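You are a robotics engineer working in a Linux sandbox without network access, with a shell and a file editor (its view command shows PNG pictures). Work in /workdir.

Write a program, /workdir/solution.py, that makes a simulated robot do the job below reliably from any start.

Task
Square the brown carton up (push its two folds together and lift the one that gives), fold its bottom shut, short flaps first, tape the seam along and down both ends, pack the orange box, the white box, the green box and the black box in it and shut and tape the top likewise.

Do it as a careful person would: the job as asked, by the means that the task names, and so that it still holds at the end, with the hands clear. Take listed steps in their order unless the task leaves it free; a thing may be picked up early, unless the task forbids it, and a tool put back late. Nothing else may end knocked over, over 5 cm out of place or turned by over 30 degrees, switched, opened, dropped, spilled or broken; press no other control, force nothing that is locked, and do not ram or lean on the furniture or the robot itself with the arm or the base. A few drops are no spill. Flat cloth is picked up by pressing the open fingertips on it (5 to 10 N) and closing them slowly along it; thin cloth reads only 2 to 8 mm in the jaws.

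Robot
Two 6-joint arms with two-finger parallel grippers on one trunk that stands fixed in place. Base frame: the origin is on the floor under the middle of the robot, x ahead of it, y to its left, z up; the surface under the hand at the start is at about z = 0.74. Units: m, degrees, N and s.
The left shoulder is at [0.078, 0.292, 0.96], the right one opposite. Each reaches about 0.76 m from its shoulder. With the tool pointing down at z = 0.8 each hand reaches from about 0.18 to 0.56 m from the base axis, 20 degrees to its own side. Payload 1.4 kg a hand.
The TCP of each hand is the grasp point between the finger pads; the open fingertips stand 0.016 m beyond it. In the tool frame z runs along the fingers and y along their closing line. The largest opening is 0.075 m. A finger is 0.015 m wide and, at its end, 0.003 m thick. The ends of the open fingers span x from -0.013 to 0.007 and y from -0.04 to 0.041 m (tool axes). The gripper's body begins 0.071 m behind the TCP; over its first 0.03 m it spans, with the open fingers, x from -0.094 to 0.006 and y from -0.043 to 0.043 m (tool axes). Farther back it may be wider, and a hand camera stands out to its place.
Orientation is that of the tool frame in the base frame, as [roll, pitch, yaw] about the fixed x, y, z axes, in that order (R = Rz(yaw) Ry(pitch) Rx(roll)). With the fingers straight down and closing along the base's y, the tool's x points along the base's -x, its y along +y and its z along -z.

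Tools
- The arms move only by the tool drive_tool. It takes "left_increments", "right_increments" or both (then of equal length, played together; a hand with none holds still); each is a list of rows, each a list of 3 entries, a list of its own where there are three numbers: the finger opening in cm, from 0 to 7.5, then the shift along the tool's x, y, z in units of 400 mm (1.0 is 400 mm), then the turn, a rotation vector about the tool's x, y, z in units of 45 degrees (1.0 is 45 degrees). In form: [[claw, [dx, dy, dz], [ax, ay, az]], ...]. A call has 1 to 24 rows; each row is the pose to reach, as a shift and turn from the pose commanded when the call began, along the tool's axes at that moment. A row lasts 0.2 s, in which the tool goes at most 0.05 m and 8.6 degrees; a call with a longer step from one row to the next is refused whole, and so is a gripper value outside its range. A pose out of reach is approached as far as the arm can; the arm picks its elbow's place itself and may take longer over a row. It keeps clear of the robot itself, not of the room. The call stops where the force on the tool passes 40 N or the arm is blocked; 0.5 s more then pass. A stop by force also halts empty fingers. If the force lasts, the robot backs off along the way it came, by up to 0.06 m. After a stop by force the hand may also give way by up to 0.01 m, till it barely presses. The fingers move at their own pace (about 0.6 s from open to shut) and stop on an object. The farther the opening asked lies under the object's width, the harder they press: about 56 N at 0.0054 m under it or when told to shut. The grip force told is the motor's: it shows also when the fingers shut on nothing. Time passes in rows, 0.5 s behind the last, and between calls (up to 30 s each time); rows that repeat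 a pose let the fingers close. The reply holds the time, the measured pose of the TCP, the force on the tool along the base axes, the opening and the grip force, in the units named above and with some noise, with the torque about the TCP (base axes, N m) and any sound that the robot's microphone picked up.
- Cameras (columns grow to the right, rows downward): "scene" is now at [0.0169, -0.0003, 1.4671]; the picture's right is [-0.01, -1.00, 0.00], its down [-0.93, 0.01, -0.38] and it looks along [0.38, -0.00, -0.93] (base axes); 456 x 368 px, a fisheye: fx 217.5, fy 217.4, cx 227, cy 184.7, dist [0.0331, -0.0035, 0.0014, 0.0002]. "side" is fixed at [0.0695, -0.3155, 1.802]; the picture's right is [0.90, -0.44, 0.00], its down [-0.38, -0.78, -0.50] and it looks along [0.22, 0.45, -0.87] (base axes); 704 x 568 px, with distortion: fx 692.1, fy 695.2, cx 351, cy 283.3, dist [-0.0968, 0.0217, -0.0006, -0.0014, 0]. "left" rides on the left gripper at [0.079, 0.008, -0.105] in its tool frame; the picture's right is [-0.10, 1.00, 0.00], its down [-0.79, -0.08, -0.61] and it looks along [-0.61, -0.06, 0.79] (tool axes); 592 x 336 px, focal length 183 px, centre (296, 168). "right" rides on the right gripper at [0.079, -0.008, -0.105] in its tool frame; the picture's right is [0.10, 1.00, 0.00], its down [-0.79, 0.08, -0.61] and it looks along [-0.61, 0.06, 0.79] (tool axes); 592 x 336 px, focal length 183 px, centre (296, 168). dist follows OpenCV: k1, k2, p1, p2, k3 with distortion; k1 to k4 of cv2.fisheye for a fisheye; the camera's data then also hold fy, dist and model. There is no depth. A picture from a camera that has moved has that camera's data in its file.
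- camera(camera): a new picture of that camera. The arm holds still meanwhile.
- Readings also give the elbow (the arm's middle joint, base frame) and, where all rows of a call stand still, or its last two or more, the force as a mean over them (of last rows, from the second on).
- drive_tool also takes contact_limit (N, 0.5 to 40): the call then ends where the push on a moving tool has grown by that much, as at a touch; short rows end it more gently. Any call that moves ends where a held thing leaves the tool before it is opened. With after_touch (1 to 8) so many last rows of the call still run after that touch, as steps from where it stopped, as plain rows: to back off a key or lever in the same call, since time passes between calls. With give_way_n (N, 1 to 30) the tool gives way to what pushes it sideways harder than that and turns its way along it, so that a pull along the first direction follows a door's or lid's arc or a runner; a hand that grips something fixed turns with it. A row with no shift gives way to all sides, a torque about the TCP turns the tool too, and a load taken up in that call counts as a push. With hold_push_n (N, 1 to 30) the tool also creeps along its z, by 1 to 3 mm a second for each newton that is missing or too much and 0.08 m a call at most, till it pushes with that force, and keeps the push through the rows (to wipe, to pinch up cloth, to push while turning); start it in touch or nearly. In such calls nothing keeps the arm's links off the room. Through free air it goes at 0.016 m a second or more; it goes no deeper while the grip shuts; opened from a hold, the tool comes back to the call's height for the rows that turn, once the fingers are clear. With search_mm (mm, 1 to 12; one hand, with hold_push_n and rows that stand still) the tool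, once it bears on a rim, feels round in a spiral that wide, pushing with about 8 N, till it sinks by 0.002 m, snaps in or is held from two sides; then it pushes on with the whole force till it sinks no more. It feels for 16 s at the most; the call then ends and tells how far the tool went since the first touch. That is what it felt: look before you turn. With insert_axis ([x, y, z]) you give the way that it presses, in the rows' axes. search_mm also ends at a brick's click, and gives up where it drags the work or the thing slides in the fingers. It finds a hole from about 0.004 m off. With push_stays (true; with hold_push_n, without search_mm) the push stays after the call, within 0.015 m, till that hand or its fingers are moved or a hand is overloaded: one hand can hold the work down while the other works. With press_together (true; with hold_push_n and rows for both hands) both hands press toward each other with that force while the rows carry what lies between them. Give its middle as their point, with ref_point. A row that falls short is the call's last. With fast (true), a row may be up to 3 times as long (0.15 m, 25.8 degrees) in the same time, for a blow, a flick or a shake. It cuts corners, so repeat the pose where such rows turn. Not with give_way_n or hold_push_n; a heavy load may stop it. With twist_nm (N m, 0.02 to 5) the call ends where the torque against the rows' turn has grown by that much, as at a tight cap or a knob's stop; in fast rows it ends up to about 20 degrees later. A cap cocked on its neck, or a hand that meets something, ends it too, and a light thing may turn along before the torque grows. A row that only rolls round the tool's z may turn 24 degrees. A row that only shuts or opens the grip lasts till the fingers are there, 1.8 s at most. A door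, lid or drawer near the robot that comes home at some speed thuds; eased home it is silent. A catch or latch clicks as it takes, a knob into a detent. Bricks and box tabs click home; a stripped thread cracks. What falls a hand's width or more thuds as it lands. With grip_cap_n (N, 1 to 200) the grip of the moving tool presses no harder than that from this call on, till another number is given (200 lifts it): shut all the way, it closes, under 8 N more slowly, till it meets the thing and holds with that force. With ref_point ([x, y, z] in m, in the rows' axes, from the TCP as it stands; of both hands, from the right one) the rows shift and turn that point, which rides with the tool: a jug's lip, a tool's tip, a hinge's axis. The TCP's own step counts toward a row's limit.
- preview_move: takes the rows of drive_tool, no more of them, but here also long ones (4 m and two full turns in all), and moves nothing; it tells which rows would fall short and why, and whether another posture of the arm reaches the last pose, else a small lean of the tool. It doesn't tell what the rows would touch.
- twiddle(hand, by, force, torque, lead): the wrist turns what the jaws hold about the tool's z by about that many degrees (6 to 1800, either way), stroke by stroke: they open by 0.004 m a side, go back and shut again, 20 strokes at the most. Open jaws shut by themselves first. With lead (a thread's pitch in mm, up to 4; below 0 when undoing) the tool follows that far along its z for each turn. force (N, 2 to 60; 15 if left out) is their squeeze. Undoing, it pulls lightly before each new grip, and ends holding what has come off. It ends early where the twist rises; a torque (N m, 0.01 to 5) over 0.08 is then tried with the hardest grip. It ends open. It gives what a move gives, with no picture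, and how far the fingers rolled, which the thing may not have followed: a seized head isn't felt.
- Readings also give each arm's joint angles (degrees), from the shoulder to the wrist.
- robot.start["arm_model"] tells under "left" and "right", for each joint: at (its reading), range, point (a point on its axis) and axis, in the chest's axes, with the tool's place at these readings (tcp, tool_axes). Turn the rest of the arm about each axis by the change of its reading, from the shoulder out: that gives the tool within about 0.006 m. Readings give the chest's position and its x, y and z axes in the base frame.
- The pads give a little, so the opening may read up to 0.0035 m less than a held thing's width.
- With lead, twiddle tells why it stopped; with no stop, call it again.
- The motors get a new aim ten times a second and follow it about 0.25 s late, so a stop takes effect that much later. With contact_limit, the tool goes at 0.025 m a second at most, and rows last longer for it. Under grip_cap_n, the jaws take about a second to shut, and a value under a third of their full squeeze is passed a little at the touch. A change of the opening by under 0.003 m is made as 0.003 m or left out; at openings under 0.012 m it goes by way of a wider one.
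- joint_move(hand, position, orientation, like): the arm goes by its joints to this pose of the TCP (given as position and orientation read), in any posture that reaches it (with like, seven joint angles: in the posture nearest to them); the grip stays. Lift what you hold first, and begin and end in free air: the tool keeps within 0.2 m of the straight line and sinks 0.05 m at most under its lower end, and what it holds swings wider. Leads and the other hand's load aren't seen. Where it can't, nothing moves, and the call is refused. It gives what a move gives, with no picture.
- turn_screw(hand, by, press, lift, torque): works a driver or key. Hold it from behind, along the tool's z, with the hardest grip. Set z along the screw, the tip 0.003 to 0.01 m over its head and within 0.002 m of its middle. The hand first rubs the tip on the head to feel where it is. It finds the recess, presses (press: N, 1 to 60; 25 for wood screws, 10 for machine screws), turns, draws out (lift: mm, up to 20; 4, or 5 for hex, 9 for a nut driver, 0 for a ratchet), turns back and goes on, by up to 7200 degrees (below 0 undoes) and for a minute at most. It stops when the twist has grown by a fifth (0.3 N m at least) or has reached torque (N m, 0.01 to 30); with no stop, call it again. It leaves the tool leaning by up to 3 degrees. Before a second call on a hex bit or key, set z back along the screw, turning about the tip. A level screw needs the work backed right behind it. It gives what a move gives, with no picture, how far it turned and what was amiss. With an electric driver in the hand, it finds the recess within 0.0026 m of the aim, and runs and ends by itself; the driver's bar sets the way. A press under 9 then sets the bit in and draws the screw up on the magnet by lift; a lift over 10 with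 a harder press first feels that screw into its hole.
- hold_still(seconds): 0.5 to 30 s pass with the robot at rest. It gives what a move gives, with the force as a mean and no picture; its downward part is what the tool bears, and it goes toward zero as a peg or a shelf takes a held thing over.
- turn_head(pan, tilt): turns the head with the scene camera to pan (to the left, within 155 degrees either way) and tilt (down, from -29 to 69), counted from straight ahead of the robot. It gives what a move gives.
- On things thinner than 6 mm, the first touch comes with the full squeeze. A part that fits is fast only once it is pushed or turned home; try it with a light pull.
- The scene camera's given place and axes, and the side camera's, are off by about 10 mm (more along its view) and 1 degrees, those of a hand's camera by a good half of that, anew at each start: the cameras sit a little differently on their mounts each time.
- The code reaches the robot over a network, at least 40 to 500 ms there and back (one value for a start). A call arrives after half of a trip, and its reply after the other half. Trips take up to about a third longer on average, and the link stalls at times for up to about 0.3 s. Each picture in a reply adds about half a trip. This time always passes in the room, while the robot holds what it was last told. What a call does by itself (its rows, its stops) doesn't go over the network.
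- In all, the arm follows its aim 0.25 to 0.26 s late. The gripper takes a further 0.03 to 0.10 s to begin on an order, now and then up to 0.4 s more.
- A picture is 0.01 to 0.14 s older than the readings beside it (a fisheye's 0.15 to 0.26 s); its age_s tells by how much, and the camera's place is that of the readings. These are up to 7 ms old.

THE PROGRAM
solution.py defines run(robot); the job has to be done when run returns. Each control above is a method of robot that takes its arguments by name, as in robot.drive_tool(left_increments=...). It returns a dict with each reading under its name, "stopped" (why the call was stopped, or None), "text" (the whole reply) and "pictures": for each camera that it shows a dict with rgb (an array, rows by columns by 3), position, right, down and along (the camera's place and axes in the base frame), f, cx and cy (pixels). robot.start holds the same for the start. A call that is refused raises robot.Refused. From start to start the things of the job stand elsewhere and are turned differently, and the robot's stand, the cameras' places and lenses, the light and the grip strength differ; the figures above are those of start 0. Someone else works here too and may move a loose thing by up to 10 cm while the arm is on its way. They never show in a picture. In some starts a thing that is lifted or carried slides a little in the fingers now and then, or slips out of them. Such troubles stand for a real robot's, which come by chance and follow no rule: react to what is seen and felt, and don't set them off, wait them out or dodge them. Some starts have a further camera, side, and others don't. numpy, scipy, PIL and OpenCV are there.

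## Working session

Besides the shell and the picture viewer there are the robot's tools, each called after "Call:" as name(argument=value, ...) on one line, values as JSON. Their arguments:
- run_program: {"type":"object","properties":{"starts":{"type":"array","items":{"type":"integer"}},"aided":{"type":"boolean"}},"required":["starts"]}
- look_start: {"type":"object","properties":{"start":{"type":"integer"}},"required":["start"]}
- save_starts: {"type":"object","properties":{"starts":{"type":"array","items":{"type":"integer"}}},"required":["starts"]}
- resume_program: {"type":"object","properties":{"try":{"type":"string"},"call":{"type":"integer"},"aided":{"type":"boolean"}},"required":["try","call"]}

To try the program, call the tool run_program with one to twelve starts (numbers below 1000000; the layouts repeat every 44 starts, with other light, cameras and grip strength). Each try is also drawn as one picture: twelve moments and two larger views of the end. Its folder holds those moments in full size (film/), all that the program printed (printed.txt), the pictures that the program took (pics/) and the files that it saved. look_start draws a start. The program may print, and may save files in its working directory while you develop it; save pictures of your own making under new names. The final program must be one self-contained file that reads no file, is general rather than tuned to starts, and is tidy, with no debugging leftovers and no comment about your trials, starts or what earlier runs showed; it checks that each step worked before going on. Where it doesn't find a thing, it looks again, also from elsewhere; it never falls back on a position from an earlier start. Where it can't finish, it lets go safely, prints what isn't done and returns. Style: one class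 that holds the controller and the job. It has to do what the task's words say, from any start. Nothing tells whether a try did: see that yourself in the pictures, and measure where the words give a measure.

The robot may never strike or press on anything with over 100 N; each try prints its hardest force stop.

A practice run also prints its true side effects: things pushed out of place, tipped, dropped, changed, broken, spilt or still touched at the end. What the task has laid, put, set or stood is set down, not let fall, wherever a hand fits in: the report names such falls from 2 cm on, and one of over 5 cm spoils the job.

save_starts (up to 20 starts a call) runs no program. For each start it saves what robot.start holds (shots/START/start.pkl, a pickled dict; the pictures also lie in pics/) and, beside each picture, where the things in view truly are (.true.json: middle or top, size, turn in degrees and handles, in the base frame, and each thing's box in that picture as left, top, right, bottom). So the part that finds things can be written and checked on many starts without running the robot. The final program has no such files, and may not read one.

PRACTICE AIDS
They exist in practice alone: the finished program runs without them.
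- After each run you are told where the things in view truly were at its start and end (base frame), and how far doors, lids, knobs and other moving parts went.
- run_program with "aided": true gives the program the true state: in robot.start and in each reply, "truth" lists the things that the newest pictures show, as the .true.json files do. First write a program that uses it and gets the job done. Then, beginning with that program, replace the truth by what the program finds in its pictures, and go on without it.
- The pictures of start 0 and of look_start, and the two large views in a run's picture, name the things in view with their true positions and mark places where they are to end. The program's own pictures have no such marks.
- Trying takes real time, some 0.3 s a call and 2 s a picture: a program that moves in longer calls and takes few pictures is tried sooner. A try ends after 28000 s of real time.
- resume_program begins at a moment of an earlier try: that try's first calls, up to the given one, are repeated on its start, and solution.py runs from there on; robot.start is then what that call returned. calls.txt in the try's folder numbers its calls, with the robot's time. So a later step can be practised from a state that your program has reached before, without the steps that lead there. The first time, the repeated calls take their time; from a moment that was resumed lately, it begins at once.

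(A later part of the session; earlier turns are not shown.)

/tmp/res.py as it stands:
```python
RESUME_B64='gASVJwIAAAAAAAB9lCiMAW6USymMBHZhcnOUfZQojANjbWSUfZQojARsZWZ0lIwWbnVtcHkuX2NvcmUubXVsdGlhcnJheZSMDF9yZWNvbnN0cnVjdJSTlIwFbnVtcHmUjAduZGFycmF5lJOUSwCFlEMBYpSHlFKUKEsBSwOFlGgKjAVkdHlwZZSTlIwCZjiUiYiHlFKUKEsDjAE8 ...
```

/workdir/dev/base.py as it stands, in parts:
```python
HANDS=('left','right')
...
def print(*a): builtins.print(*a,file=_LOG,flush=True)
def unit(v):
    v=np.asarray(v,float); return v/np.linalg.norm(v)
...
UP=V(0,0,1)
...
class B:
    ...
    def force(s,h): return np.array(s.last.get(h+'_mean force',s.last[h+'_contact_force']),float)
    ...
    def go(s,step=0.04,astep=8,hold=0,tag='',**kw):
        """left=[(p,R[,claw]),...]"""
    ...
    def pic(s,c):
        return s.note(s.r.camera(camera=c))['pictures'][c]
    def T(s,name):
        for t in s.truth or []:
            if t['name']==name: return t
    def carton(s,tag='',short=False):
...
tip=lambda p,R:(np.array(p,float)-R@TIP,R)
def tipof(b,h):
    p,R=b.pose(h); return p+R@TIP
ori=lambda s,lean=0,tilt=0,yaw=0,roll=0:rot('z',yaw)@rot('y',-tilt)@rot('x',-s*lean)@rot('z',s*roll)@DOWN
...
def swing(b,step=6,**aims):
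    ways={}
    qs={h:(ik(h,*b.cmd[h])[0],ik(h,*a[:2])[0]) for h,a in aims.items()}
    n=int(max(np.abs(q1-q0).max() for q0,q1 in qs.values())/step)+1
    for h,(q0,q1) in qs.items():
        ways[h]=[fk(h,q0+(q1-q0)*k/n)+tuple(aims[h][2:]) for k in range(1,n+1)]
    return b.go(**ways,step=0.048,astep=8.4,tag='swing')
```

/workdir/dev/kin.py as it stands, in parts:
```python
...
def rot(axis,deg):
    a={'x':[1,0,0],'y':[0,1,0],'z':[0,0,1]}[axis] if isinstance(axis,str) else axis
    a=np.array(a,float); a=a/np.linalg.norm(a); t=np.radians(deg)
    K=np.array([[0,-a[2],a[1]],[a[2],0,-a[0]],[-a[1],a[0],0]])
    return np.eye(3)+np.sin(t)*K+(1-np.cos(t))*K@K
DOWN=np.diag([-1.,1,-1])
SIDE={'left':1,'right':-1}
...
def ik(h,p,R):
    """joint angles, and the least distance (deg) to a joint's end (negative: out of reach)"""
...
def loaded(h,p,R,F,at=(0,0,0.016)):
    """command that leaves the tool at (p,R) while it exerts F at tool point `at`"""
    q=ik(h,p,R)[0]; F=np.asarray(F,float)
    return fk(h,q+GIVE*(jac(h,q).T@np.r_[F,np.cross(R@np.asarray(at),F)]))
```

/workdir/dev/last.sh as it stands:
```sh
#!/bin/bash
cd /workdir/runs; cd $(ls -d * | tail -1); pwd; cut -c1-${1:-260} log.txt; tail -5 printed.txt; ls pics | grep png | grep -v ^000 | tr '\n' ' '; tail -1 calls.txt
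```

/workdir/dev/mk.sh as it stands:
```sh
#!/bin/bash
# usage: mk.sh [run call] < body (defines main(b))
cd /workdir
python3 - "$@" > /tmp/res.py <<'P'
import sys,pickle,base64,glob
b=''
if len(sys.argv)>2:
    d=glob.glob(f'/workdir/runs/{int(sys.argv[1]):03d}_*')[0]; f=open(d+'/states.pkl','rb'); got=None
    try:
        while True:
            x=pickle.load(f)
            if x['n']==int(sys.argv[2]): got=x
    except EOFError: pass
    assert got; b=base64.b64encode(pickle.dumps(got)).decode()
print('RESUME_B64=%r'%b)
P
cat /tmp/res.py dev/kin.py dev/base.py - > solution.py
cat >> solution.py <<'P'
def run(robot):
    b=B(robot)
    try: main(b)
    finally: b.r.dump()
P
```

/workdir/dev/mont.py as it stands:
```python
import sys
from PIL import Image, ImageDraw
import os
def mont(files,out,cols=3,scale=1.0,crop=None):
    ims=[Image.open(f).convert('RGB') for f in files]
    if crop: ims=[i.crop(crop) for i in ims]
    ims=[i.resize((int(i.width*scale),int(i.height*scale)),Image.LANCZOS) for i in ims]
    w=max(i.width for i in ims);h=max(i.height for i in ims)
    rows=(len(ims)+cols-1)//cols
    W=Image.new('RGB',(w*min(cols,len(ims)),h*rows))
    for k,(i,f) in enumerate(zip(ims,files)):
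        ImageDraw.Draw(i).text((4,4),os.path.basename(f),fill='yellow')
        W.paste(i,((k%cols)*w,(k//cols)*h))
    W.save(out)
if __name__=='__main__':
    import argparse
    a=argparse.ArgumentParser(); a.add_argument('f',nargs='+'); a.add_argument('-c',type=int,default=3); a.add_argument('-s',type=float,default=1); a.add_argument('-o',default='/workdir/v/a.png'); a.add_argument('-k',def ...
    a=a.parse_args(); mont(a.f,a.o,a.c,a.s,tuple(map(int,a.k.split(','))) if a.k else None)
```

```bash
cd /workdir
cat > /tmp/e.py <<'E'
import sys; sys.path.insert(0,'/workdir/dev')
from kin import *
V=lambda *a:np.array(a,float)
for h,s in SIDE.items():
  for xc in (0.33,0.39):
   for yc in (0.0,0.08):
    out=[]
    for tilt in (60,45,30,0):
        R=rot('y',-tilt)@rot('z',-s*90)@DOWN
        p=V(xc-0.095,yc,0.88) if tilt>=45 else V(xc-0.04,yc,0.93) if tilt else V(xc+0.05,yc,0.96)
        q,m=ik(h,p,R); out.append((tilt,round(m),q.round().astype(int).tolist()))
    print(h,xc,yc,R[:,0].round(),out)
for xc in (0.33,0.39):
  for y in (0.165,0.035):
    for z in (0.95,0.97):
      print(xc,y,z,ik('left',V(xc,y,z),DOWN))
E
python3 /tmp/e.py
```

```text
left 0.33 0.0 [-0.  1.  0.] [(60, 28, [85, 27, 116, 28, 150, -10]), (45, 44, [81, 23, 113, 35, 134, -13]), (30, 38, [67, 21, 97, 50, 117, -26]), (0, -7, [47, 53, 32, 95, 90, -43])]
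left 0.33 0.08 [-0.  1.  0.] [(60, 29, [83, 12, 138, 19, 149, -13]), (45, 41, [78, 7, 134, 27, 134, -17]), (30, 45, [61, 5, 117, 43, 116, -33]), (0, 8, [40, 33, 67, 80, 90, -50])]
left 0.39 0.0 [-0.  1.  0.] [(60, 31, [75, 26, 119, 11, 147, -28]), (45, 46, [71, 24, 112, 26, 132, -26]), (30, 41, [59, 26, 90, 47, 115, -35]), (0, -32, [42, 64, 14, 102, 90, -48])]
left 0.39 0.08 [-0.  1.  0.] [(60, 33, [71, 12, 140, -2, 145, -35]), (45, 43, [66, 9, 132, 16, 130, -32]), (30, 49, [52, 11, 110, 39, 113, -42]), (0, -4, [35, 49, 39, 92, 90, -55])]
right 0.33 0.0 [-0. -1.  0.] [(60, 28, [85, 27, 116, 28, 150, -10]), (45, 44, [81, 23, 113, 35, 134, -13]), (30, 38, [67, 21, 97, 50, 117, -26]), (0, -7, [47, 53, 32, 95, 90, -43])]
right 0.33 0.08 [-0. -1.  0.] [(60, 28, [86, 41, 91, 40, 150, -8]), (45, 42, [82, 39, 87, 46, 134, -11]), (30, 27, [71, 38, 70, 61, 118, -22]), (0, -49, [53, 65, 14, 101, 90, -37])]
right 0.39 0.0 [-0. -1.  0.] [(60, 31, [75, 26, 119, 11, 147, -28]), (45, 46, [71, 24, 112, 26, 132, -26]), (30, 41, [59, 26, 90, 47, 115, -35]), (0, -32, [42, 64, 14, 102, 90, -48])]
right 0.39 0.08 [-0. -1.  0.] [(60, 30, [78, 40, 94, 26, 148, -23]), (45, 45, [75, 39, 87, 39, 133, -21]), (30, 27, [64, 43, 62, 61, 117, -29]), (0, -83, [48, 66, 14, 100, 90, -42])]
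0.33 0.165 0.95 (array([23.2646, 15.5316, 93.6797, 70.7887, 90.    , 23.2646]), np.float64(17.21133960744376))
0.33 0.165 0.97 (array([23.2646, 15.283 , 89.4463, 75.2707, 90.    , 23.2646]), np.float64(12.729347085102631))
0.33 0.035 0.95 (array([40.1627, 31.6949, 70.7544, 77.5508, 90.    , 40.1627]), np.float64(10.449238438164386))
0.33 0.035 0.97 (array([40.1627, 32.0376, 65.6682, 82.2942, 90.    , 40.1627]), np.float64(5.705757715016887))
0.39 0.165 0.95 (array([19.8477, 28.356 , 75.8417, 75.8023, 90.    , 19.8477]), np.float64(12.197712508822818))
0.39 0.165 0.97 (array([19.8477, 28.5208, 71.0481, 80.4311, 90.    , 19.8477]), np.float64(7.568905506139004))
0.39 0.035 0.95 (array([35.3197, 46.2508, 46.5763, 87.1729, 90.    , 35.3197]), np.float64(0.8270566746782748))
0.39 0.035 0.97 (array([35.3197, 48.4787, 37.8906, 93.6308, 90.    , 35.3197]), np.float64(-5.630792041276067))
```

```bash
cd /workdir; dev/mk.sh 22 41 <<'E'
def main(b):
    b.verbose=True
    b.pic('side'); b.carton()
    f=V(*b.T('brown carton back bottom flap')['centre']); e=f-V(0.0325,0,0)   # free edge
    R=lambda tilt,yaw=0:rot('z',yaw)@rot('y',-tilt)@rot('z',-90)@DOWN
    b.go(right=(b.cmd['right'][0]+V(0,-0.08,0.03),b.cmd['right'][1]))
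    swing(b,right=(V(0.3,-0.33,0.96),DOWN,0))
    p=e+V(0.02,0,0.003); z=R(50)[:,2]
    b.go(left=(b.cmd['left'][0]+UP*0.05,b.cmd['left'][1],7.5))
    swing(b,left=(p-0.03*z+UP*0.06,R(50),7.5)); b.go(left=[(p-0.03*z,R(50)),(p,R(50))],step=0.02,hold=1)
    b.pic('side'); b.pic('left')
    b.go(left=[(p+V(0.01,0,0.034)*k/6,R(50),7.5-7.5*k/6) for k in range(1,7)],hold=3,tag='close'); b.pic('side'); b.carton()
    g=p+V(0.01,0,0.034)
    def G(phi,x,y,yaw,bend,dz=0):
        t=np.radians(phi); u=np.radians(phi+bend)
        return (V(x,y,0.74+0.155*np.sin(t)+0.13*np.cos(t)+0.05*np.sin(u)+dz),R(90-phi-bend,yaw))
    b.go(left=[G(15,g[0]+0.005,g[1],0,25),G(30,g[0]+0.015,g[1]+0.01,0,10),G(45,g[0]+0.03,g[1]+0.03,0,5),G(60,g[0]+0.05,g[1]+0.05,0,5,0.005)],step=0.015,astep=4,hold=1,tag='60'); b.pic('side'); b.carton()
    b.go(left=[G(75,0.35,0.1,20,5,0.01),G(80,0.36,0.14,60,5,0.012),G(85,0.36,0.165,90,5,0.012)],step=0.015,astep=6,hold=1,tag='90'); b.pic('side'); b.carton()
    b.go(left=[G(90,0.36,0.165,90,0,0.0)],step=0.005,astep=6,hold=1,tag='down'); b.pic('side'); b.carton()
    b.go(left=b.cmd['left']+(3,),hold=3,tag='open'); b.pic('side'); b.carton()
E
```

```text
(no output)
```

Call:
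resume_program(try="022_start26", call=41, aided=true)

```text
start 26: the program ran to its end; ended at 120 s after 18 calls; force stops 0; side effects: ct carton back bottom is still touched; picture: runs/026_start26/film.png
truly, at the start (base frame, m): orange box middle [0.62, -0.148, 0.757], turned 109.0 degrees; brown carton inside top [0.333, 0.078, 0.808], turned -89.0 degrees; white box middle [0.574, 0.067, 0.757], turned -93.0 degrees; green box middle [0.615, 0.157, 0.757], turned -96.0 degrees; black box middle [0.54, 0.18, 0.757], turned -93.0 degrees; brown carton back bottom flap middle [0.295, -0.052, 0.75], turned to 0.0 degrees (shut 90.0, open 0.0); brown carton back wall middle [0.374, -0.051, 0.75], turned to 178.0 degrees (shut 90.0, open 0.0); brown carton front bottom flap middle [0.294, 0.078, 0.742], turned to 0.0 degrees (shut 90.0, open 0.0); brown carton left bottom flap middle [0.298, 0.108, 0.748], turned to 0.0 degrees (shut 90.0, open 0.0); red tape gun middle [0.409, 0.329, 0.769], turned 10.0 degrees; brown carton back top flap middle [0.453, -0.051, 0.75], turned to 0.0 degrees (shut 90.0, open 0.0); brown carton left wall middle [0.373, 0.109, 0.748], turned to 2.0 degrees (shut 90.0, open 0.0); brown carton left top flap middle [0.447, 0.109, 0.748], turned to 0.0 degrees (shut 90.0, open 0.0); brown carton front top flap middle [0.452, 0.079, 0.742], turned to 0.0 degrees (shut 90.0, open 0.0); white guide roller middle [0.405, 0.485, 0.762], turned -90.0 degrees; roll hub middle [0.29, 0.505, 0.756], turned -90.0 degrees
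truly, at the end (base frame, m): brown carton middle [0.356, 0.054, 0.85], turned -3.0 degrees; orange box middle [0.62, -0.148, 0.757], turned 109.0 degrees; brown carton inside top [0.36, 0.116, 0.897], turned -3.0 degrees; white box middle [0.574, 0.067, 0.757], turned -93.0 degrees; green box middle [0.615, 0.157, 0.757], turned -96.0 degrees; black box middle [0.54, 0.18, 0.757], turned -93.0 degrees; brown carton back bottom flap middle [0.361, 0.181, 0.943], turned to -4.4 degrees (shut 90.0, open 0.0); brown carton back wall middle [0.361, 0.186, 0.864], turned to 88.6 degrees (shut 90.0, open 0.0); brown carton left bottom flap middle [0.261, 0.118, 0.932], turned to -0.0 degrees (shut 90.0, open 0.0); brown carton right bottom flap middle [0.455, 0.106, 0.932], turned to 0.0 degrees (shut 90.0, open 0.0); brown carton front bottom flap middle [0.356, 0.045, 0.929], turned to 0.2 degrees (shut 90.0, open 0.0); brown carton left wall middle [0.262, 0.126, 0.857], turned to 91.4 degrees (shut 90.0, open 0.0); brown carton right wall middle [0.455, 0.114, 0.857], turned to 91.4 degrees (shut 90.0, open 0.0); brown carton back top flap middle [0.361, 0.195, 0.786], turned to -0.6 degrees (shut 90.0, open 0.0); brown carton left top flap middle [0.263, 0.134, 0.783], turned to 1.0 degrees (shut 90.0, open 0.0); brown carton right top flap middle [0.456, 0.122, 0.783], turned to -0.3 degrees (shut 90.0, open 0.0)
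truly, parts that move: brown carton back bottom flap turns from 90 (shut) to 0 (open) degrees: 0 at the start, -20.2 to 0 on the way, -4.4 at the end; brown carton back wall turns from 90 (shut) to 0 (open) degrees: 178 at the start, 45 to 178 on the way, 88.6 at the end; brown carton front bottom flap turns from 90 (shut) to 0 (open) degrees: 0 at the start, 0 to 0.2 on the way, 0.2 at the end; brown carton left bottom flap turns from 90 (shut) to 0 (open) degrees: 0 at the start, 0 to 0 on the way, -0 at the end; brown carton back top flap turns from 90 (shut) to 0 (open) degrees: 0 at the start, -0.6 to 0 on the way, -0.6 at the end; brown carton left wall turns from 90 (shut) to 0 (open) degrees: 2 at the start, 2 to 135.1 on the way, 91.4 at the end; brown carton left top flap turns from 90 (shut) to 0 (open) degrees: 0 at the start, 0 to 1 on the way, 1 at the end; brown carton front top flap turns from 90 (shut) to 0 (open) degrees: 0 at the start, 0 to 0.1 on the way, 0.1 at the end
```

```bash
cd /workdir; dev/last.sh 600; cd runs/026*/pics; python3 /workdir/dev/mont.py $(ls *side.png | tail -6) -c 3 -s 0.9 -k 130,100,630,540
```

```text
/workdir/runs/026_start26
  TRUE  [0.365, 0.002, 0.742] yaw -91.0 tilt 0; back B=0; back T=-1; back wall=88[0.365, 0.007, 0.875]; inside[0.325, 0.002, 0.808] yaw -91.0 tilt None; left B=-0; left T=1; left wall=92[0.367, 0.101, 0.809]; right B=0; right T=0; right wall=92[0.363, -0.093, 0.809]
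#43  r [ 0.364  -0.2575  0.9617] err [ 4.  -0.7 -2.8] [-0.5 -0.8 -0.9] F [-2.6 -0.4  0.2] w 0.0546 0.2  
#44 swing r [ 0.2981 -0.3254  0.9594] err [-1.9  4.6 -0.6] [ 1.4  0.4 -0.4] F [ 2.3 -0.2  0.9] w 0.0 36.9  
#45  l [0.3635 0.2392 0.9922] err [ 3.5 -2.6 -2.3] [-0.5 -0.9  0.2] F [ 0.5  1.3 -0.3] w 0.0748 0.0  
#46 swing l [0.2465 0.0095 0.955 ] err [-4.   1.5 -2.3] [-0.2  1.8  0.2] F [-0.8  0.6  0.3] w 0.0748 0.1  
#47  l [0.2736 0.0089 0.8793] err [0.1 0.9 1.3] [-0.1 -0.4  0.4] F [-0.8 -0.4  0.5] w 0.0748 0.0  
#50 close l [0.2877 0.0071 0.9148] err [ 4.2 -0.9  2.8] [-0.6 -2.4  0.8] F [ 0.5 -0.5 -0.8] w 0.0087 8.4  
  TRUE  [0.363, 0.004, 0.749] yaw -92.0 tilt 6; back B=-20; back T=-1; back wall=90[0.377, 0.004, 0.882]; front B=0; inside[0.331, 0.005, 0.819] yaw -92.0 tilt None; left B=-0; left T=1; left wall=90[0.374, 0.101, 0.815]; right B=0; right T=0; right wall=90[0.367, -0.093, 0.815]
#52 60 l [0.34   0.0577 0.9937] err [ 6.5 -0.3  4.2] [-0.5 -2.7  0.5] F [-1.5  1.6 -1.2] w 0.0029 36.0  
  TRUE  [0.293, 0.049, 0.823] yaw -93.0 tilt 48; back B=-14; back T=-1; back wall=88[0.393, 0.05, 0.913]; front B=0; inside[0.316, 0.049, 0.897] yaw -93.0 tilt None; left B=-0; left T=1; left wall=92[0.348, 0.146, 0.865]; right B=0; right T=0; right wall=92[0.338, -0.047, 0.87]
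#54 90 l [0.3561 0.1718 0.9675] err [-3.9  6.8 -0.2] [ 2.   1.3 -1.2] F [3.2 0.4 2.4] w 0.0029 35.6  
  TRUE  [0.354, 0.048, 0.85] yaw -4.0 tilt 80; back B=-9; back T=-1; back wall=88[0.358, 0.18, 0.872]; front B=0; inside[0.358, 0.107, 0.9] yaw -4.0 tilt None; left B=-0; left T=1; left wall=92[0.26, 0.12, 0.86]; right B=0; right T=-0; right wall=92[0.453, 0.108, 0.862]
#56 down l [0.3508 0.1748 0.9488] err [-9.2  9.8  3.8] [ 2.7  2.  -1.1] F [0.7 2.2 5.9] w 0.0029 36.0  
  TRUE  [0.356, 0.046, 0.847] yaw -3.0 tilt 87; back B=-1; back T=-1; back wall=85[0.352, 0.179, 0.853]; front B=0; inside[0.36, 0.111, 0.89] yaw -3.0 tilt None; left B=-0; left T=1; left wall=95[0.257, 0.119, 0.85]; right B=0; right T=-0; right wall=95[0.451, 0.107, 0.851]
#58 open l [0.3592 0.1673 0.9461] err [-0.8  2.3  1.1] [ 1.  -0.  -0.5] F [-0.2  0.9  1.8] w 0.0298 0.4  
  TRUE  [0.356, 0.054, 0.85] yaw -3.0 tilt 84; back B=-4; back T=-1; back wall=89[0.361, 0.186, 0.864]; front B=0; inside[0.36, 0.116, 0.897] yaw -3.0 tilt None; left B=-0; left T=1; left wall=91[0.262, 0.126, 0.857]; right B=0; right T=-0; right wall=91[0.455, 0.114, 0.857]
061_side.png 068_side.png 069_left.png 072_side.png 074_side.png 077_side.png 079_side.png 081_side.png 59 119.7 s camera
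```

View /workdir/v/a.png

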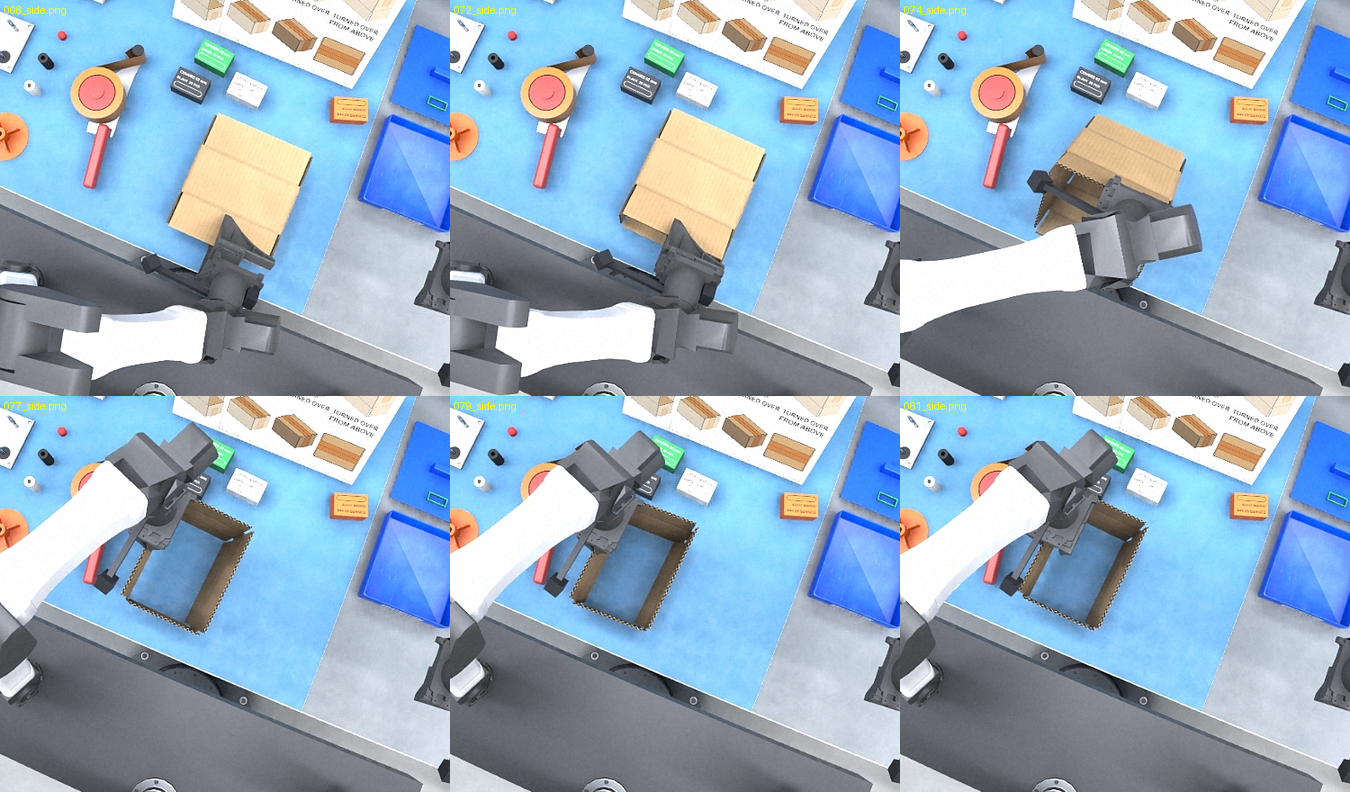

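```bash
cd /workdir
dev/mk.sh 22 41 <<'E'
def main(b):
    b.verbose=True
    b.pic('side')
    f=V(*b.T('brown carton back bottom flap')['centre']); e=f-V(0.0325,0,0)   # free edge
    R=lambda tilt,yaw=0:rot('z',yaw)@rot('y',-tilt)@rot('x',-20)@rot('z',-90)@DOWN
    b.go(right=(b.cmd['right'][0]+V(0,-0.08,0.03),b.cmd['right'][1],0))
    p=e+V(0.02,0.02,0.003); z=R(50)[:,2]
    b.go(left=(b.cmd['left'][0]+UP*0.05,b.cmd['left'][1],7.5))
    swing(b,left=(p-0.03*z+UP*0.06,R(50),7.5),right=(V(0.3,-0.28,0.98),ori(-1,25,15),0)); b.go(left=[(p-0.03*z,R(50)),(p,R(50))],step=0.02,hold=1)
    b.go(left=[(p+V(0.01,0,0.034)*k/6,R(50),7.5-7.5*k/6) for k in range(1,7)],hold=3,tag='close')
    g=p+V(0.01,0,0.034)
    def G(phi,x,y,yaw,bend,dz=0):
        t=np.radians(phi); u=np.radians(phi+bend)
        return (V(x,y,0.74+0.155*np.sin(t)+0.13*np.cos(t)+0.05*np.sin(u)+dz),R(90-phi-bend,yaw))
    b.go(left=[G(15,g[0]+0.005,g[1],0,25),G(30,g[0]+0.015,g[1]+0.01,0,12),G(45,g[0]+0.04,g[1]+0.02,0,12),G(60,g[0]+0.07,0.05,0,12,0.003),G(75,0.39,0.06,0,10,0.005),G(88,0.425,0.06,0,9,0.008)],step=0.02,astep=5,hold=1,tag='90'); b.pic('side'); b.carton()
    b.go(left=[G(90,0.425,0.06,0,5,-0.002)],step=0.005,astep=6,hold=1,tag='down'); b.carton()
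    b.go(left=b.cmd['left']+(4,),hold=3,tag='open'); b.go(left=(b.cmd['left'][0]+V(-0.005,0.03,0.045),R(0)))
    swing(b,left=(V(0.33,0.2,1.0),ori(1,28,15),0))
    b.pic('side'); b.carton()
    l,r=[V(*b.T(f'brown carton {h} wall')['centre']) for h in HANDS]
    c=(l+r)/2; u=unit(l-r); yaw=np.degrees(np.arctan2(-u[0],u[1])); fw=np.cross(u,UP)
    def F(a,f,r=0.05,off=0.003):
        t=np.radians(a); out={}
        for h,s in SIDE.items():
            n=s*u*np.cos(t)+UP*np.sin(t); d=-s*u*np.sin(t)+UP*np.cos(t)
            q=V(c[0],c[1],0.892)+s*0.096*u+r*d+off*n-0.018*fw
            out[h]=loaded(h,*tip(q,ori(s,28,15,yaw)),-f*n)+(0,)
        return out
    def way(ps): return {h:[p[h] for p in ps] for h in HANDS}
    b.go(**way([F(0,0,0.09,0.03),F(0,0,0.05,0.02),F(0,0,0.05,0.008)]),step=0.02,hold=1,tag='pre')
    for grp in ([(0,0),(15,1.5)],[(30,2.5)],[(45,3)],[(60,3),(75,3),(90,3)],[(105,3),(120,3)],[(135,3)]):
        b.go(**way([F(a,f) for a,f in grp]),step=0.007,hold=1,tag=str(grp[-1])); b.carton()
    b.pic('side'); b.r.hold_still(seconds=5)
    b.go(**way([F(a,0) for a in (120,105,90,75,60,45)]),step=0.01,hold=1,tag='rel'); b.carton()
    b.go(**way([F(45,0,0.09,0.04)]),hold=1,tag='rel'); b.pic('side'); b.carton()
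E
```

```text
(no output)
```

Call:
resume_program(try="022_start26", call=41, aided=true)

```text
start 26: the program ran to its end; ended at 143 s after 25 calls; force stops 0; side effects: ct carton back bottom is still touched; ct carton front bottom is still touched; picture: runs/027_start26/film.png
truly, at the start (base frame, m): orange box middle [0.62, -0.148, 0.757], turned 109.0 degrees; brown carton inside top [0.333, 0.078, 0.808], turned -89.0 degrees; white box middle [0.574, 0.067, 0.757], turned -93.0 degrees; green box middle [0.615, 0.157, 0.757], turned -96.0 degrees; black box middle [0.54, 0.18, 0.757], turned -93.0 degrees; brown carton back bottom flap middle [0.295, -0.052, 0.75], turned to 0.0 degrees (shut 90.0, open 0.0); brown carton back wall middle [0.374, -0.051, 0.75], turned to 178.0 degrees (shut 90.0, open 0.0); brown carton front bottom flap middle [0.294, 0.078, 0.742], turned to 0.0 degrees (shut 90.0, open 0.0); brown carton left bottom flap middle [0.298, 0.108, 0.748], turned to 0.0 degrees (shut 90.0, open 0.0); red tape gun middle [0.409, 0.329, 0.769], turned 10.0 degrees; brown carton back top flap middle [0.453, -0.051, 0.75], turned to 0.0 degrees (shut 90.0, open 0.0); brown carton left wall middle [0.373, 0.109, 0.748], turned to 2.0 degrees (shut 90.0, open 0.0); brown carton left top flap middle [0.447, 0.109, 0.748], turned to 0.0 degrees (shut 90.0, open 0.0); brown carton front top flap middle [0.452, 0.079, 0.742], turned to 0.0 degrees (shut 90.0, open 0.0); white guide roller middle [0.405, 0.485, 0.762], turned -90.0 degrees; roll hub middle [0.29, 0.505, 0.756], turned -90.0 degrees
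truly, at the end (base frame, m): brown carton middle [0.438, 0.072, 0.958], turned 59.0 degrees; orange box middle [0.62, -0.148, 0.757], turned 109.0 degrees; brown carton inside top [0.376, 0.109, 0.986], turned 59.0 degrees; white box middle [0.574, 0.067, 0.757], turned -93.0 degrees; green box middle [0.615, 0.157, 0.757], turned -96.0 degrees; black box middle [0.543, 0.182, 0.757], turned -92.0 degrees; brown carton back bottom flap middle [0.306, 0.147, 1.012], turned to -12.9 degrees (shut 90.0, open 0.0); brown carton left wall middle [0.331, 0.023, 0.944], turned to 90.8 degrees (shut 90.0, open 0.0); brown carton left bottom flap middle [0.319, 0.027, 1.018], turned to -0.0 degrees (shut 90.0, open 0.0); brown carton left top flap middle [0.343, 0.02, 0.87], turned to 1.3 degrees (shut 90.0, open 0.0); brown carton back wall middle [0.325, 0.14, 0.937], turned to 89.2 degrees (shut 90.0, open 0.0); brown carton front bottom flap middle [0.425, 0.076, 1.036], turned to 1.9 degrees (shut 90.0, open 0.0); brown carton front top flap middle [0.449, 0.069, 0.88], turned to 3.5 degrees (shut 90.0, open 0.0); brown carton right bottom flap middle [0.42, 0.192, 1.025], turned to 0.0 degrees (shut 90.0, open 0.0); brown carton back top flap middle [0.322, 0.145, 0.861], turned to -30.6 degrees (shut 90.0, open 0.0); brown carton right wall middle [0.432, 0.188, 0.951], turned to 90.8 degrees (shut 90.0, open 0.0)
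truly, parts that move: brown carton back bottom flap turns from 90 (shut) to 0 (open) degrees: 0 at the start, -29.6 to 6.2 on the way, -12.9 at the end; brown carton back wall turns from 90 (shut) to 0 (open) degrees: 178 at the start, 45 to 178 on the way, 89.2 at the end; brown carton front bottom flap turns from 90 (shut) to 0 (open) degrees: 0 at the start, 0 to 3 on the way, 1.9 at the end; brown carton left bottom flap turns from 90 (shut) to 0 (open) degrees: 0 at the start, 0 to 0 on the way, -0 at the end; brown carton back top flap turns from 90 (shut) to 0 (open) degrees: 0 at the start, -56.9 to 0 on the way, -30.6 at the end; brown carton left wall turns from 90 (shut) to 0 (open) degrees: 2 at the start, 2 to 135.1 on the way, 90.8 at the end; brown carton left top flap turns from 90 (shut) to 0 (open) degrees: 0 at the start, 0 to 2.1 on the way, 1.3 at the end; brown carton front top flap turns from 90 (shut) to 0 (open) degrees: 0 at the start, 0 to 17.3 on the way, 3.5 at the end
```

```bash
cd /workdir; dev/last.sh 330; cd runs/027*/pics; python3 /workdir/dev/mont.py $(ls *side.png | tail -4) -c 2 -s 0.9 -k 130,100,630,540
```

```text
/workdir/runs/027_start26
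#43  r [ 0.3641 -0.2575  0.9619] err [ 4.1 -0.7 -2.6] [-0.5 -0.8 -1. ] F [-2.7 -0.4  0.1] w 0.0 40.0  
#44  l [0.3637 0.2405 0.9906] err [ 3.7 -1.3 -3.9] [-0.5 -1.   0.2] F [ 0.3  0.3 -1. ] w 0.0745 0.0  
#45 swing l [0.2497 0.0393 0.9527] err [-2.2  1.  -3.4] [ 0.3  1.4 -0.1] F [ 0.1 -2.2 -0.2] w 0.0745 0.0  
#45 swing r [ 0.2976 -0.2811  0.9789] err [-2.4 -1.1 -1.1] [-0.1  1.1 -0.4] F [ 2.  -0.3  1.3] w 0.0 39.2  
#46  l [0.2734 0.031  0.8767] err [-0.1  3.  -1.3] [ 0.4 -0.1  0.5] F [-1.   1.8  1. ] w 0.0745 0.0  
#47 close l [0.2896 0.0264 0.9193] err [ 6.1 -1.6  7.3] [-1.1 -2.3  1.1] F [ 0.5 -0.9  0.4] w 0.0029 52.7  
#48 90 l [0.4669 0.0603 0.9674] err [41.9  0.3 10.3] [  0.9 -11.8  -2.1] F [2.1 1.7 9.4] w 0.0027 52.7  
  TRUE  [0.357, 0.02, 0.844] yaw -95.0 tilt 79; back B=-4; back T=-0; back wall=77[0.487, 0.039, 0.87]; front B=0; front T=15; inside[0.415, 0.016, 0.897] yaw -95.0 tilt None; left B=-0; left T=2; left wall=103[0.43, 0.126, 0.857]; right B=0; right wall=103[0.415, -0.067, 0.858]
#50 down l [0.4742 0.0553 0.9567] err [49.2 -4.7 13.9] [ -0.6 -13.6  -2.9] F [ 7.9  1.6 13.1] w 0.0027 52.9  
  TRUE  [0.362, 0.021, 0.846] yaw -96.0 tilt 84; back B=5; back T=-0; back wall=78[0.494, 0.034, 0.86]; front B=0; front T=17; inside[0.424, 0.014, 0.893] yaw -96.0 tilt None; left B=-0; left T=2; left wall=102[0.438, 0.124, 0.853]; right B=0; right wall=102[0.419, -0.069, 0.854]
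#51 open l [0.4293 0.0604 0.9455] err [4.3 0.4 2.7] [-0.1 -1.2 -0.3] F [0.3 0.4 2.5] w 0.0398 0.1  
#52  l [0.4224 0.0866 0.9863] err [ 2.4 -3.4 -1.5] [-0.8  0.3  0.5] F [ 0.3 -0.6 -1.6] w 0.0398 0.1  
#53 swing l [0.3263 0.2038 0.998 ] err [-3.7  3.8 -2. ] [ 2.   0.3 -1.1] F [2.1 1.1 0.3] w 0.0025 52.4  
  TRUE  [0.353, 0.028, 0.947] yaw -12.0 tilt 108; back B=-8; back T=-0; back wall=90[0.379, 0.153, 0.905]; front B=0; front T=4; inside[0.37, 0.102, 0.964] yaw -12.0 tilt None; left B=-0; left T=1; left wall=90[0.271, 0.111, 0.931]; right B=0; right wall=90[0.46, 0.07, 0.922]
!! unreachable left [ 63. -17. 117.  71. 120. 134.] -16.4
!! unreachable right [ 33.  67.  14. 111.  60. -52.] -22.6
#55 pre l [0.238  0.1059 0.9988] err [-13.6  14.8  38.8] [-0.3  0.8 -9.5] F [ 0.3  1.7 -3.2] w 0.0025 53.0  {'left hand out of reach, approached as far as the arm can': 'row 13 (row 13: joint 6 at its end (1 is at the shoulder); short by 0.005 m and 3.0 degrees)', 'right hand out of reach, approached as far as the arm can': 'row
#55 pre r [ 0.3766 -0.0574  0.9413] err [-11.4 -45.8  27.6] [ -0.2  -1.1 -10.1] F [-4.2 -1.9 -2.3] w 0.0 39.6  {'left hand out of reach, approached as far as the arm can': 'row 13 (row 13: joint 6 at its end (1 is at the shoulder); short by 0.005 m and 3.0 degrees)', 'right hand out of reach, approached as far as the arm can': '
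!! unreachable left [ 57. -13. 124.  58. 120. 128.] -10.4
!! unreachable right [ 36.  69.  14. 108.  59. -48.] -19.8
#56 (15, 1.5) l [0.2572 0.1001 0.9985] err [-16.4  15.1  38.1] [ 0.5  1.3 -8.1] F [-0.2  1.5 -1.3] w 0.0025 52.6  
#56 (15, 1.5) r [ 0.3666 -0.0491  0.9419] err [ -9.4 -46.3  22.8] [-0.3 -1.4 -9.2] F [3.5 1.4 0.6] w 0.0 39.8  
  TRUE  [0.422, 0.06, 0.939] yaw 58.0 tilt 108; back B=-8; back T=-0; back wall=90[0.313, 0.126, 0.898]; front B=0; front T=4; inside[0.358, 0.102, 0.956] yaw 58.0 tilt None; left B=-0; left T=1; left wall=90[0.315, 0.012, 0.926]; right B=0; right wall=90[0.419, 0.175, 0.91]
!! unreachable left [ 54. -11. 123.  54. 120. 125.] -7.3
!! unreachable right [ 37.  69.  14. 108.  59. -47.] -19.6
#57 (30, 2.5) l [0.2702 0.0954 0.9962] err [-16.5  13.5  40.4] [ 0.3  0.8 -8. ] F [-1.4 -0.5 -0.3] w 0.0025 53.1  
#57 (30, 2.5) r [ 0.3609 -0.0424  0.9426] err [ -9.5 -46.3  23.8] [-0.3 -1.1 -9.3] F [1.  0.5 0.1] w 0.0 39.5  
  TRUE  [0.436, 0.056, 0.94] yaw 58.0 tilt 109; back B=-8; back T=-0; back wall=90[0.328, 0.121, 0.896]; front B=0; front T=4; inside[0.372, 0.098, 0.955] yaw 58.0 tilt None; left B=-0; left T=1; left wall=90[0.33, 0.007, 0.925]; right B=0; right wall=90[0.433, 0.17, 0.91]
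!! unreachable left [ 52.  -8. 123.  50. 119. 123.] -5.0
!! unreachable right [ 37.  69.  15. 107.  59. -47.] -18.5
#58 (45, 3) l [0.2789 0.0959 0.9852] err [-16.8  15.3  38.5] [ 1.4  1.1 -7.7] F [-1.7 -0.1  0. ] w 0.0025 53.7  
#58 (45, 3) r [ 0.3628 -0.0342  0.9418] err [ -6.2 -44.8  27.3] [ 0.1 -1.1 -9.1] F [-2.8 -2.2 -0.7] w 0.0 39.3  
  TRUE  [0.446, 0.062, 0.928] yaw 58.0 tilt 109; back B=-7; back T=-0; back wall=89[0.336, 0.124, 0.886]; front B=0; front T=4; inside[0.383, 0.103, 0.944] yaw 58.0 tilt None; left B=-0; left T=1; left wall=91[0.34, 0.011, 0.913]; right B=0; right wall=91[0.442, 0.175, 0.901]
!! unreachable left [ 51.  -6. 123.  48. 118. 121.] -3.3
!! unreachable right [ 38.  70.  15. 105.  59. -46.] -17.1
#59 (90, 3) l [0.2865 0.093  0.949 ] err [-15.9  10.8  43.1] [ 0.6  0.3 -8.4] F [-6.5 -1.2 12.5] w 0.0025 52.7  
#59 (90, 3) r [ 0.3736 -0.0218  0.915 ] err [ -5.3 -47.2  28.7] [ 0.1 -0.3 -9.3] F [-2.5 -2.9 -0.7] w 0.0 39.1  
  TRUE  [0.46, 0.071, 0.89] yaw 57.0 tilt 108; back B=-6; back T=-1; back wall=82[0.343, 0.123, 0.851]; front B=1; front T=4; inside[0.397, 0.114, 0.908] yaw 57.0 tilt None; left B=-0; left T=1; left wall=98[0.349, 0.016, 0.875]; right B=0; right wall=98[0.454, 0.178, 0.866]
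!! unreachable left [ 50.  -1. 132.  37. 117. 120.] -1.5
!! unreachable right [ 39.  72.  15. 100.  61. -45.] -11.7
#60 (120, 3) l [0.2895 0.0804 0.9349] err [-2.8 -5.5 56.3] [-3.7 -3.2 -9.1] F [-10.    3.6  26.9] w 0.0025 53.1  
#60 (120, 3) r [ 0.3883 -0.021   0.8927] err [ -3.4 -47.5  30.4] [  0.5  -0.6 -10.2] F [-0.5 -3.1  2.5] w 0.0 39.8  
  TRUE  [0.478, 0.082, 0.89] yaw 57.0 tilt 109; back B=-10; back T=-16; back wall=70[0.354, 0.109, 0.849]; front B=3; front T=4; inside[0.414, 0.123, 0.906] yaw 57.0 tilt None; left B=-0; left T=1; left wall=110[0.365, 0.014, 0.869]; right B=0; right wall=110[0.468, 0.177, 0.869]
!! unreachable left [ 51.  -1. 134.  35. 117. 121.] -2.6
!! unreachable right [ 38.  75.  15.  96.  61. -46.] -8.5
#61 (135, 3) l [0.2887 0.0792 0.9243] err [ 4.8 -9.1 56.6] [-5.  -5.1 -8.5] F [-0.9 -0.3 10.3] w 0.0027 53.4  
#61 (135, 3) r [ 0.3905 -0.025   0.8809] err [ -8.1 -49.   29.5] [-0.   0.1 -9.9] F [0.7 0.7 1. ] w 0.0 39.4  
  TRUE  [0.474, 0.083, 0.914] yaw 58.0 tilt 126; back B=5; back T=-56; back wall=71[0.365, 0.102, 0.839]; front B=2; front T=4; inside[0.409, 0.125, 0.907] yaw 58.0 tilt None; left B=-0; left T=1; left wall=109[0.369, 0.011, 0.877]; right B=0; right wall=109[0.471, 0.175, 0.876]
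!! unreachable left [ 51.  -7. 123.  50. 118. 122.] -3.8
!! unreachable right [ 37.  70.  14. 105.  60. -47.] -17.4
#64 rel l [0.2768 0.0907 0.9831] err [-15.1   8.3  37.6] [-0.   1.  -8.7] F [ 0.5 -0.1 -3.1] w 0.0025 53.0  
#64 rel r [ 0.3666 -0.0343  0.9371] err [ -7.7 -45.1  23.1] [-0.7 -0.5 -9.7] F [ 1.3  1.5 -0.8] w 0.0 39.8  
  TRUE  [0.451, 0.071, 0.934] yaw 59.0 tilt 110; back B=-5; back T=-31; back wall=86[0.339, 0.127, 0.888]; front B=2; front T=4; inside[0.385, 0.11, 0.948] yaw 59.0 tilt None; left B=-0; left T=1; left wall=94[0.345, 0.016, 0.909]; right B=0; right wall=94[0.444, 0.183, 0.913]
!! unreachable left [ 51.  -8. 117.  56. 118. 122.] -3.7
!! unreachable right [ 37.  65.  14. 110.  60. -46.] -22.2
#65 rel l [0.2726 0.0972 1.0332] err [-21.4  15.3  33.3] [ 1.9  2.6 -9.4] F [-1.8  2.3 -3.4] w 0.0025 53.2  {'right hand out of reach, approached as far as the arm can': 'row 2 (row 2: joint 4 at its end (1 is at the shoulder); short by 0.022 m and 0.0 degrees)'}
#65 rel r [ 0.3614 -0.0372  0.9568] err [  1.3 -38.8   2.5] [ 0.1 -1.7 -9.7] F [ 5.3 -0.1  2.5] w 0.0 40.0  {'right hand out of reach, approached as far as the arm can': 'row 2 (row 2: joint 4 at its end (1 is at the shoulder); short by 0.022 m and 0.0 degrees)'}
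  TRUE  [0.438, 0.072, 0.958] yaw 59.0 tilt 99; back B=-13; back T=-31; back wall=89[0.325, 0.139, 0.937]; front B=2; front T=4; inside[0.376, 0.109, 0.986] yaw 59.0 tilt None; left B=-0; left T=1; left wall=91[0.331, 0.023, 0.944]; right B=0; right wall=91[0.432, 0.188, 0.951]
061_side.png 070_side.png 076_side.png 086_side.png 091_side.png 66 143.0 s camera
```

View /workdir/v/a.png

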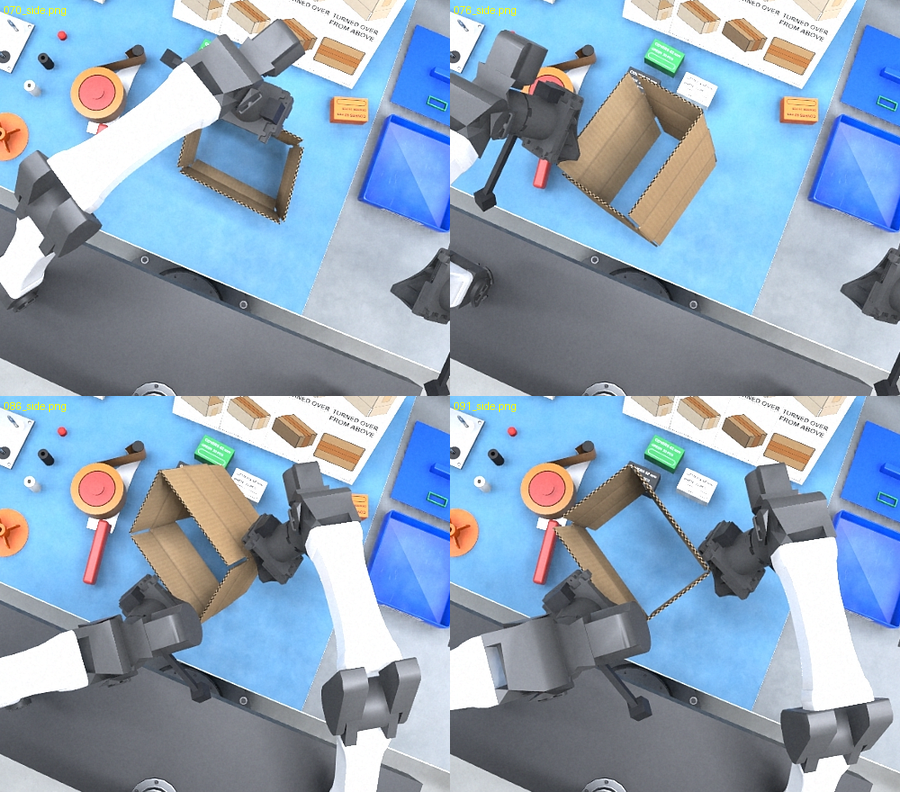

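```bash
cd /workdir
dev/mk.sh 22 41 <<'E'
def main(b):
    b.verbose=False
    b.pic('side')
    f=V(*b.T('brown carton back bottom flap')['centre']); e=f-V(0.0325,0,0)   # free edge
    R=lambda tilt,yaw=0:rot('z',yaw)@rot('y',-tilt)@rot('x',-20)@rot('z',-90)@DOWN
    b.go(right=(b.cmd['right'][0]+V(0,-0.08,0.03),b.cmd['right'][1],0))
    p=e+V(0.025,0.01,0.0); z=R(50)[:,2]
    b.go(left=(b.cmd['left'][0]+UP*0.05,b.cmd['left'][1],7.5))
    swing(b,left=(p-0.03*z+UP*0.06,R(50),7.5),right=(V(0.3,-0.28,0.98),ori(-1,25,15),0)); b.go(left=[(p-0.03*z,R(50)),(p,R(50))],step=0.02,hold=1)
    b.go(left=[(p+V(0.01,0,0.034)*k/6,R(50),7.5-7.5*k/6) for k in range(1,7)],hold=3,tag='close')
    g=p+V(0.01,0,0.034); b.verbose=True
    b.go(left=[(V(g[0],g[1],0.965),R(45)),(V(g[0]+0.02,0.03,1.0),R(30)),(V(0.35,0.05,1.005),R(12)),(V(0.40,0.06,0.99),R(-3)),(V(0.42,0.06,0.975),R(-8))],step=0.02,astep=5,hold=1,tag='90'); b.pic('side'); b.carton()
    b.go(left=[(V(0.42,0.06,0.93),R(-6))],step=0.005,tag='down',contact_limit=4); b.carton()
    b.go(left=b.cmd['left']+(4,),hold=3,tag='open'); b.verbose=False; b.go(left=(b.cmd['left'][0]+V(-0.005,0.02,0.055),R(0)))
    swing(b,left=(V(0.33,0.2,1.02),ori(1,28,15)))
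    b.pic('side'); b.carton()
    l,r=[V(*b.T(f'brown carton {h} wall')['centre']) for h in HANDS]
    c=(l+r)/2; u=unit(l-r); yaw=np.degrees(np.arctan2(-u[0],u[1])); fw=np.cross(u,UP)
    if abs(yaw)>15 or c[2]>0.86: return
    def F(a,f,r=0.05,off=0.003):
        t=np.radians(a); out={}
        for h,s in SIDE.items():
            n=s*u*np.cos(t)+UP*np.sin(t); d=-s*u*np.sin(t)+UP*np.cos(t)
            q=V(c[0],c[1],0.892)+s*0.096*u+r*d+off*n-0.018*fw
            out[h]=loaded(h,*tip(q,ori(s,28,15,yaw)),-f*n)+(0,)
        return out
    def way(ps): return {h:[p[h] for p in ps] for h in HANDS}
    def show(t): print(b.r.n,t,tipof(b,'left').round(3),tipof(b,'right').round(3),b.force('left'),b.force('right'),[(x['name'][13:].replace(' flap',''),x['now']) for x in b.truth if 'now' in x and abs(x['now'])>2],b.T('brown carton')['centre'],b.T('brown carton')['tilt'])
    b.go(**way([F(0,0,0.09,0.03),F(0,0,0.05,0.02),F(0,0,0.05,0.008)]),step=0.02,hold=1,tag='pre'); show('pre')
    for grp in ([(0,0),(15,1.5)],[(30,2.5)],[(45,2.5)],[(60,2.5),(75,2.5),(90,2.5)],[(105,2.5),(120,2.5)]):
        b.go(**way([F(a,f) for a,f in grp]),step=0.007,hold=1); show(grp[-1])
    b.pic('side'); b.r.hold_still(seconds=2)
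    b.go(**way([F(a,0) for a in (120,105,90,75,60,45)]),step=0.01,hold=1); show('rel')
    b.go(**way([F(45,0,0.09,0.06)]),hold=1,tag='rel'); b.pic('side'); show('end')
E
```

```text
(no output)
```

Call:
resume_program(try="022_start26", call=41, aided=true)

```text
start 26: the program ran to its end; ended at 138 s after 24 calls; force stops 0; side effects: none; picture: runs/028_start26/film.png
truly, at the start (base frame, m): orange box middle [0.62, -0.148, 0.757], turned 109.0 degrees; brown carton inside top [0.333, 0.078, 0.808], turned -89.0 degrees; white box middle [0.574, 0.067, 0.757], turned -93.0 degrees; green box middle [0.615, 0.157, 0.757], turned -96.0 degrees; black box middle [0.54, 0.18, 0.757], turned -93.0 degrees; brown carton back bottom flap middle [0.295, -0.052, 0.75], turned to 0.0 degrees (shut 90.0, open 0.0); brown carton back wall middle [0.374, -0.051, 0.75], turned to 178.0 degrees (shut 90.0, open 0.0); brown carton front bottom flap middle [0.294, 0.078, 0.742], turned to 0.0 degrees (shut 90.0, open 0.0); brown carton left bottom flap middle [0.298, 0.108, 0.748], turned to 0.0 degrees (shut 90.0, open 0.0); red tape gun middle [0.409, 0.329, 0.769], turned 10.0 degrees; brown carton back top flap middle [0.453, -0.051, 0.75], turned to 0.0 degrees (shut 90.0, open 0.0); brown carton left wall middle [0.373, 0.109, 0.748], turned to 2.0 degrees (shut 90.0, open 0.0); brown carton left top flap middle [0.447, 0.109, 0.748], turned to 0.0 degrees (shut 90.0, open 0.0); brown carton front top flap middle [0.452, 0.079, 0.742], turned to 0.0 degrees (shut 90.0, open 0.0); white guide roller middle [0.405, 0.485, 0.762], turned -90.0 degrees; roll hub middle [0.29, 0.505, 0.756], turned -90.0 degrees
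truly, at the end (base frame, m): brown carton middle [0.291, 0.048, 0.851], turned -91.0 degrees; orange box middle [0.62, -0.148, 0.757], turned 109.0 degrees; brown carton inside top [0.358, 0.047, 0.891], turned -91.0 degrees; white box middle [0.574, 0.067, 0.757], turned -93.0 degrees; green box middle [0.615, 0.157, 0.757], turned -96.0 degrees; black box middle [0.54, 0.18, 0.757], turned -93.0 degrees; brown carton right bottom flap middle [0.357, -0.018, 0.901], turned to 77.3 degrees (shut 90.0, open 0.0); brown carton left bottom flap middle [0.359, 0.112, 0.904], turned to 70.8 degrees (shut 90.0, open 0.0); brown carton front bottom flap middle [0.291, 0.048, 0.93], turned to 0.2 degrees (shut 90.0, open 0.0); brown carton back bottom flap middle [0.429, 0.045, 0.93], turned to -8.1 degrees (shut 90.0, open 0.0); brown carton right wall middle [0.357, -0.05, 0.851], turned to 89.6 degrees (shut 90.0, open 0.0); brown carton left wall middle [0.359, 0.144, 0.851], turned to 89.6 degrees (shut 90.0, open 0.0); brown carton back wall middle [0.425, 0.046, 0.851], turned to 90.4 degrees (shut 90.0, open 0.0); brown carton right top flap middle [0.357, -0.05, 0.777], turned to 0.0 degrees (shut 90.0, open 0.0); brown carton left top flap middle [0.359, 0.143, 0.777], turned to 1.0 degrees (shut 90.0, open 0.0); brown carton front top flap middle [0.291, 0.048, 0.773], turned to -0.2 degrees (shut 90.0, open 0.0)
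truly, parts that move: brown carton back bottom flap turns from 90 (shut) to 0 (open) degrees: 0 at the start, -23.8 to 0 on the way, -8.1 at the end; brown carton back wall turns from 90 (shut) to 0 (open) degrees: 178 at the start, 45 to 178 on the way, 90.4 at the end; brown carton front bottom flap turns from 90 (shut) to 0 (open) degrees: 0 at the start, 0 to 0.2 on the way, 0.2 at the end; brown carton left bottom flap turns from 90 (shut) to 0 (open) degrees: 0 at the start, 0 to 123.2 on the way, 70.8 at the end; brown carton back top flap turns from 90 (shut) to 0 (open) degrees: 0 at the start, -0.6 to 0 on the way, -0.5 at the end; brown carton left wall turns from 90 (shut) to 0 (open) degrees: 2 at the start, 2 to 135.1 on the way, 89.6 at the end; brown carton left top flap turns from 90 (shut) to 0 (open) degrees: 0 at the start, 0 to 1 on the way, 1 at the end; brown carton front top flap turns from 90 (shut) to 0 (open) degrees: 0 at the start, -0.2 to 1.4 on the way, -0.2 at the end
```

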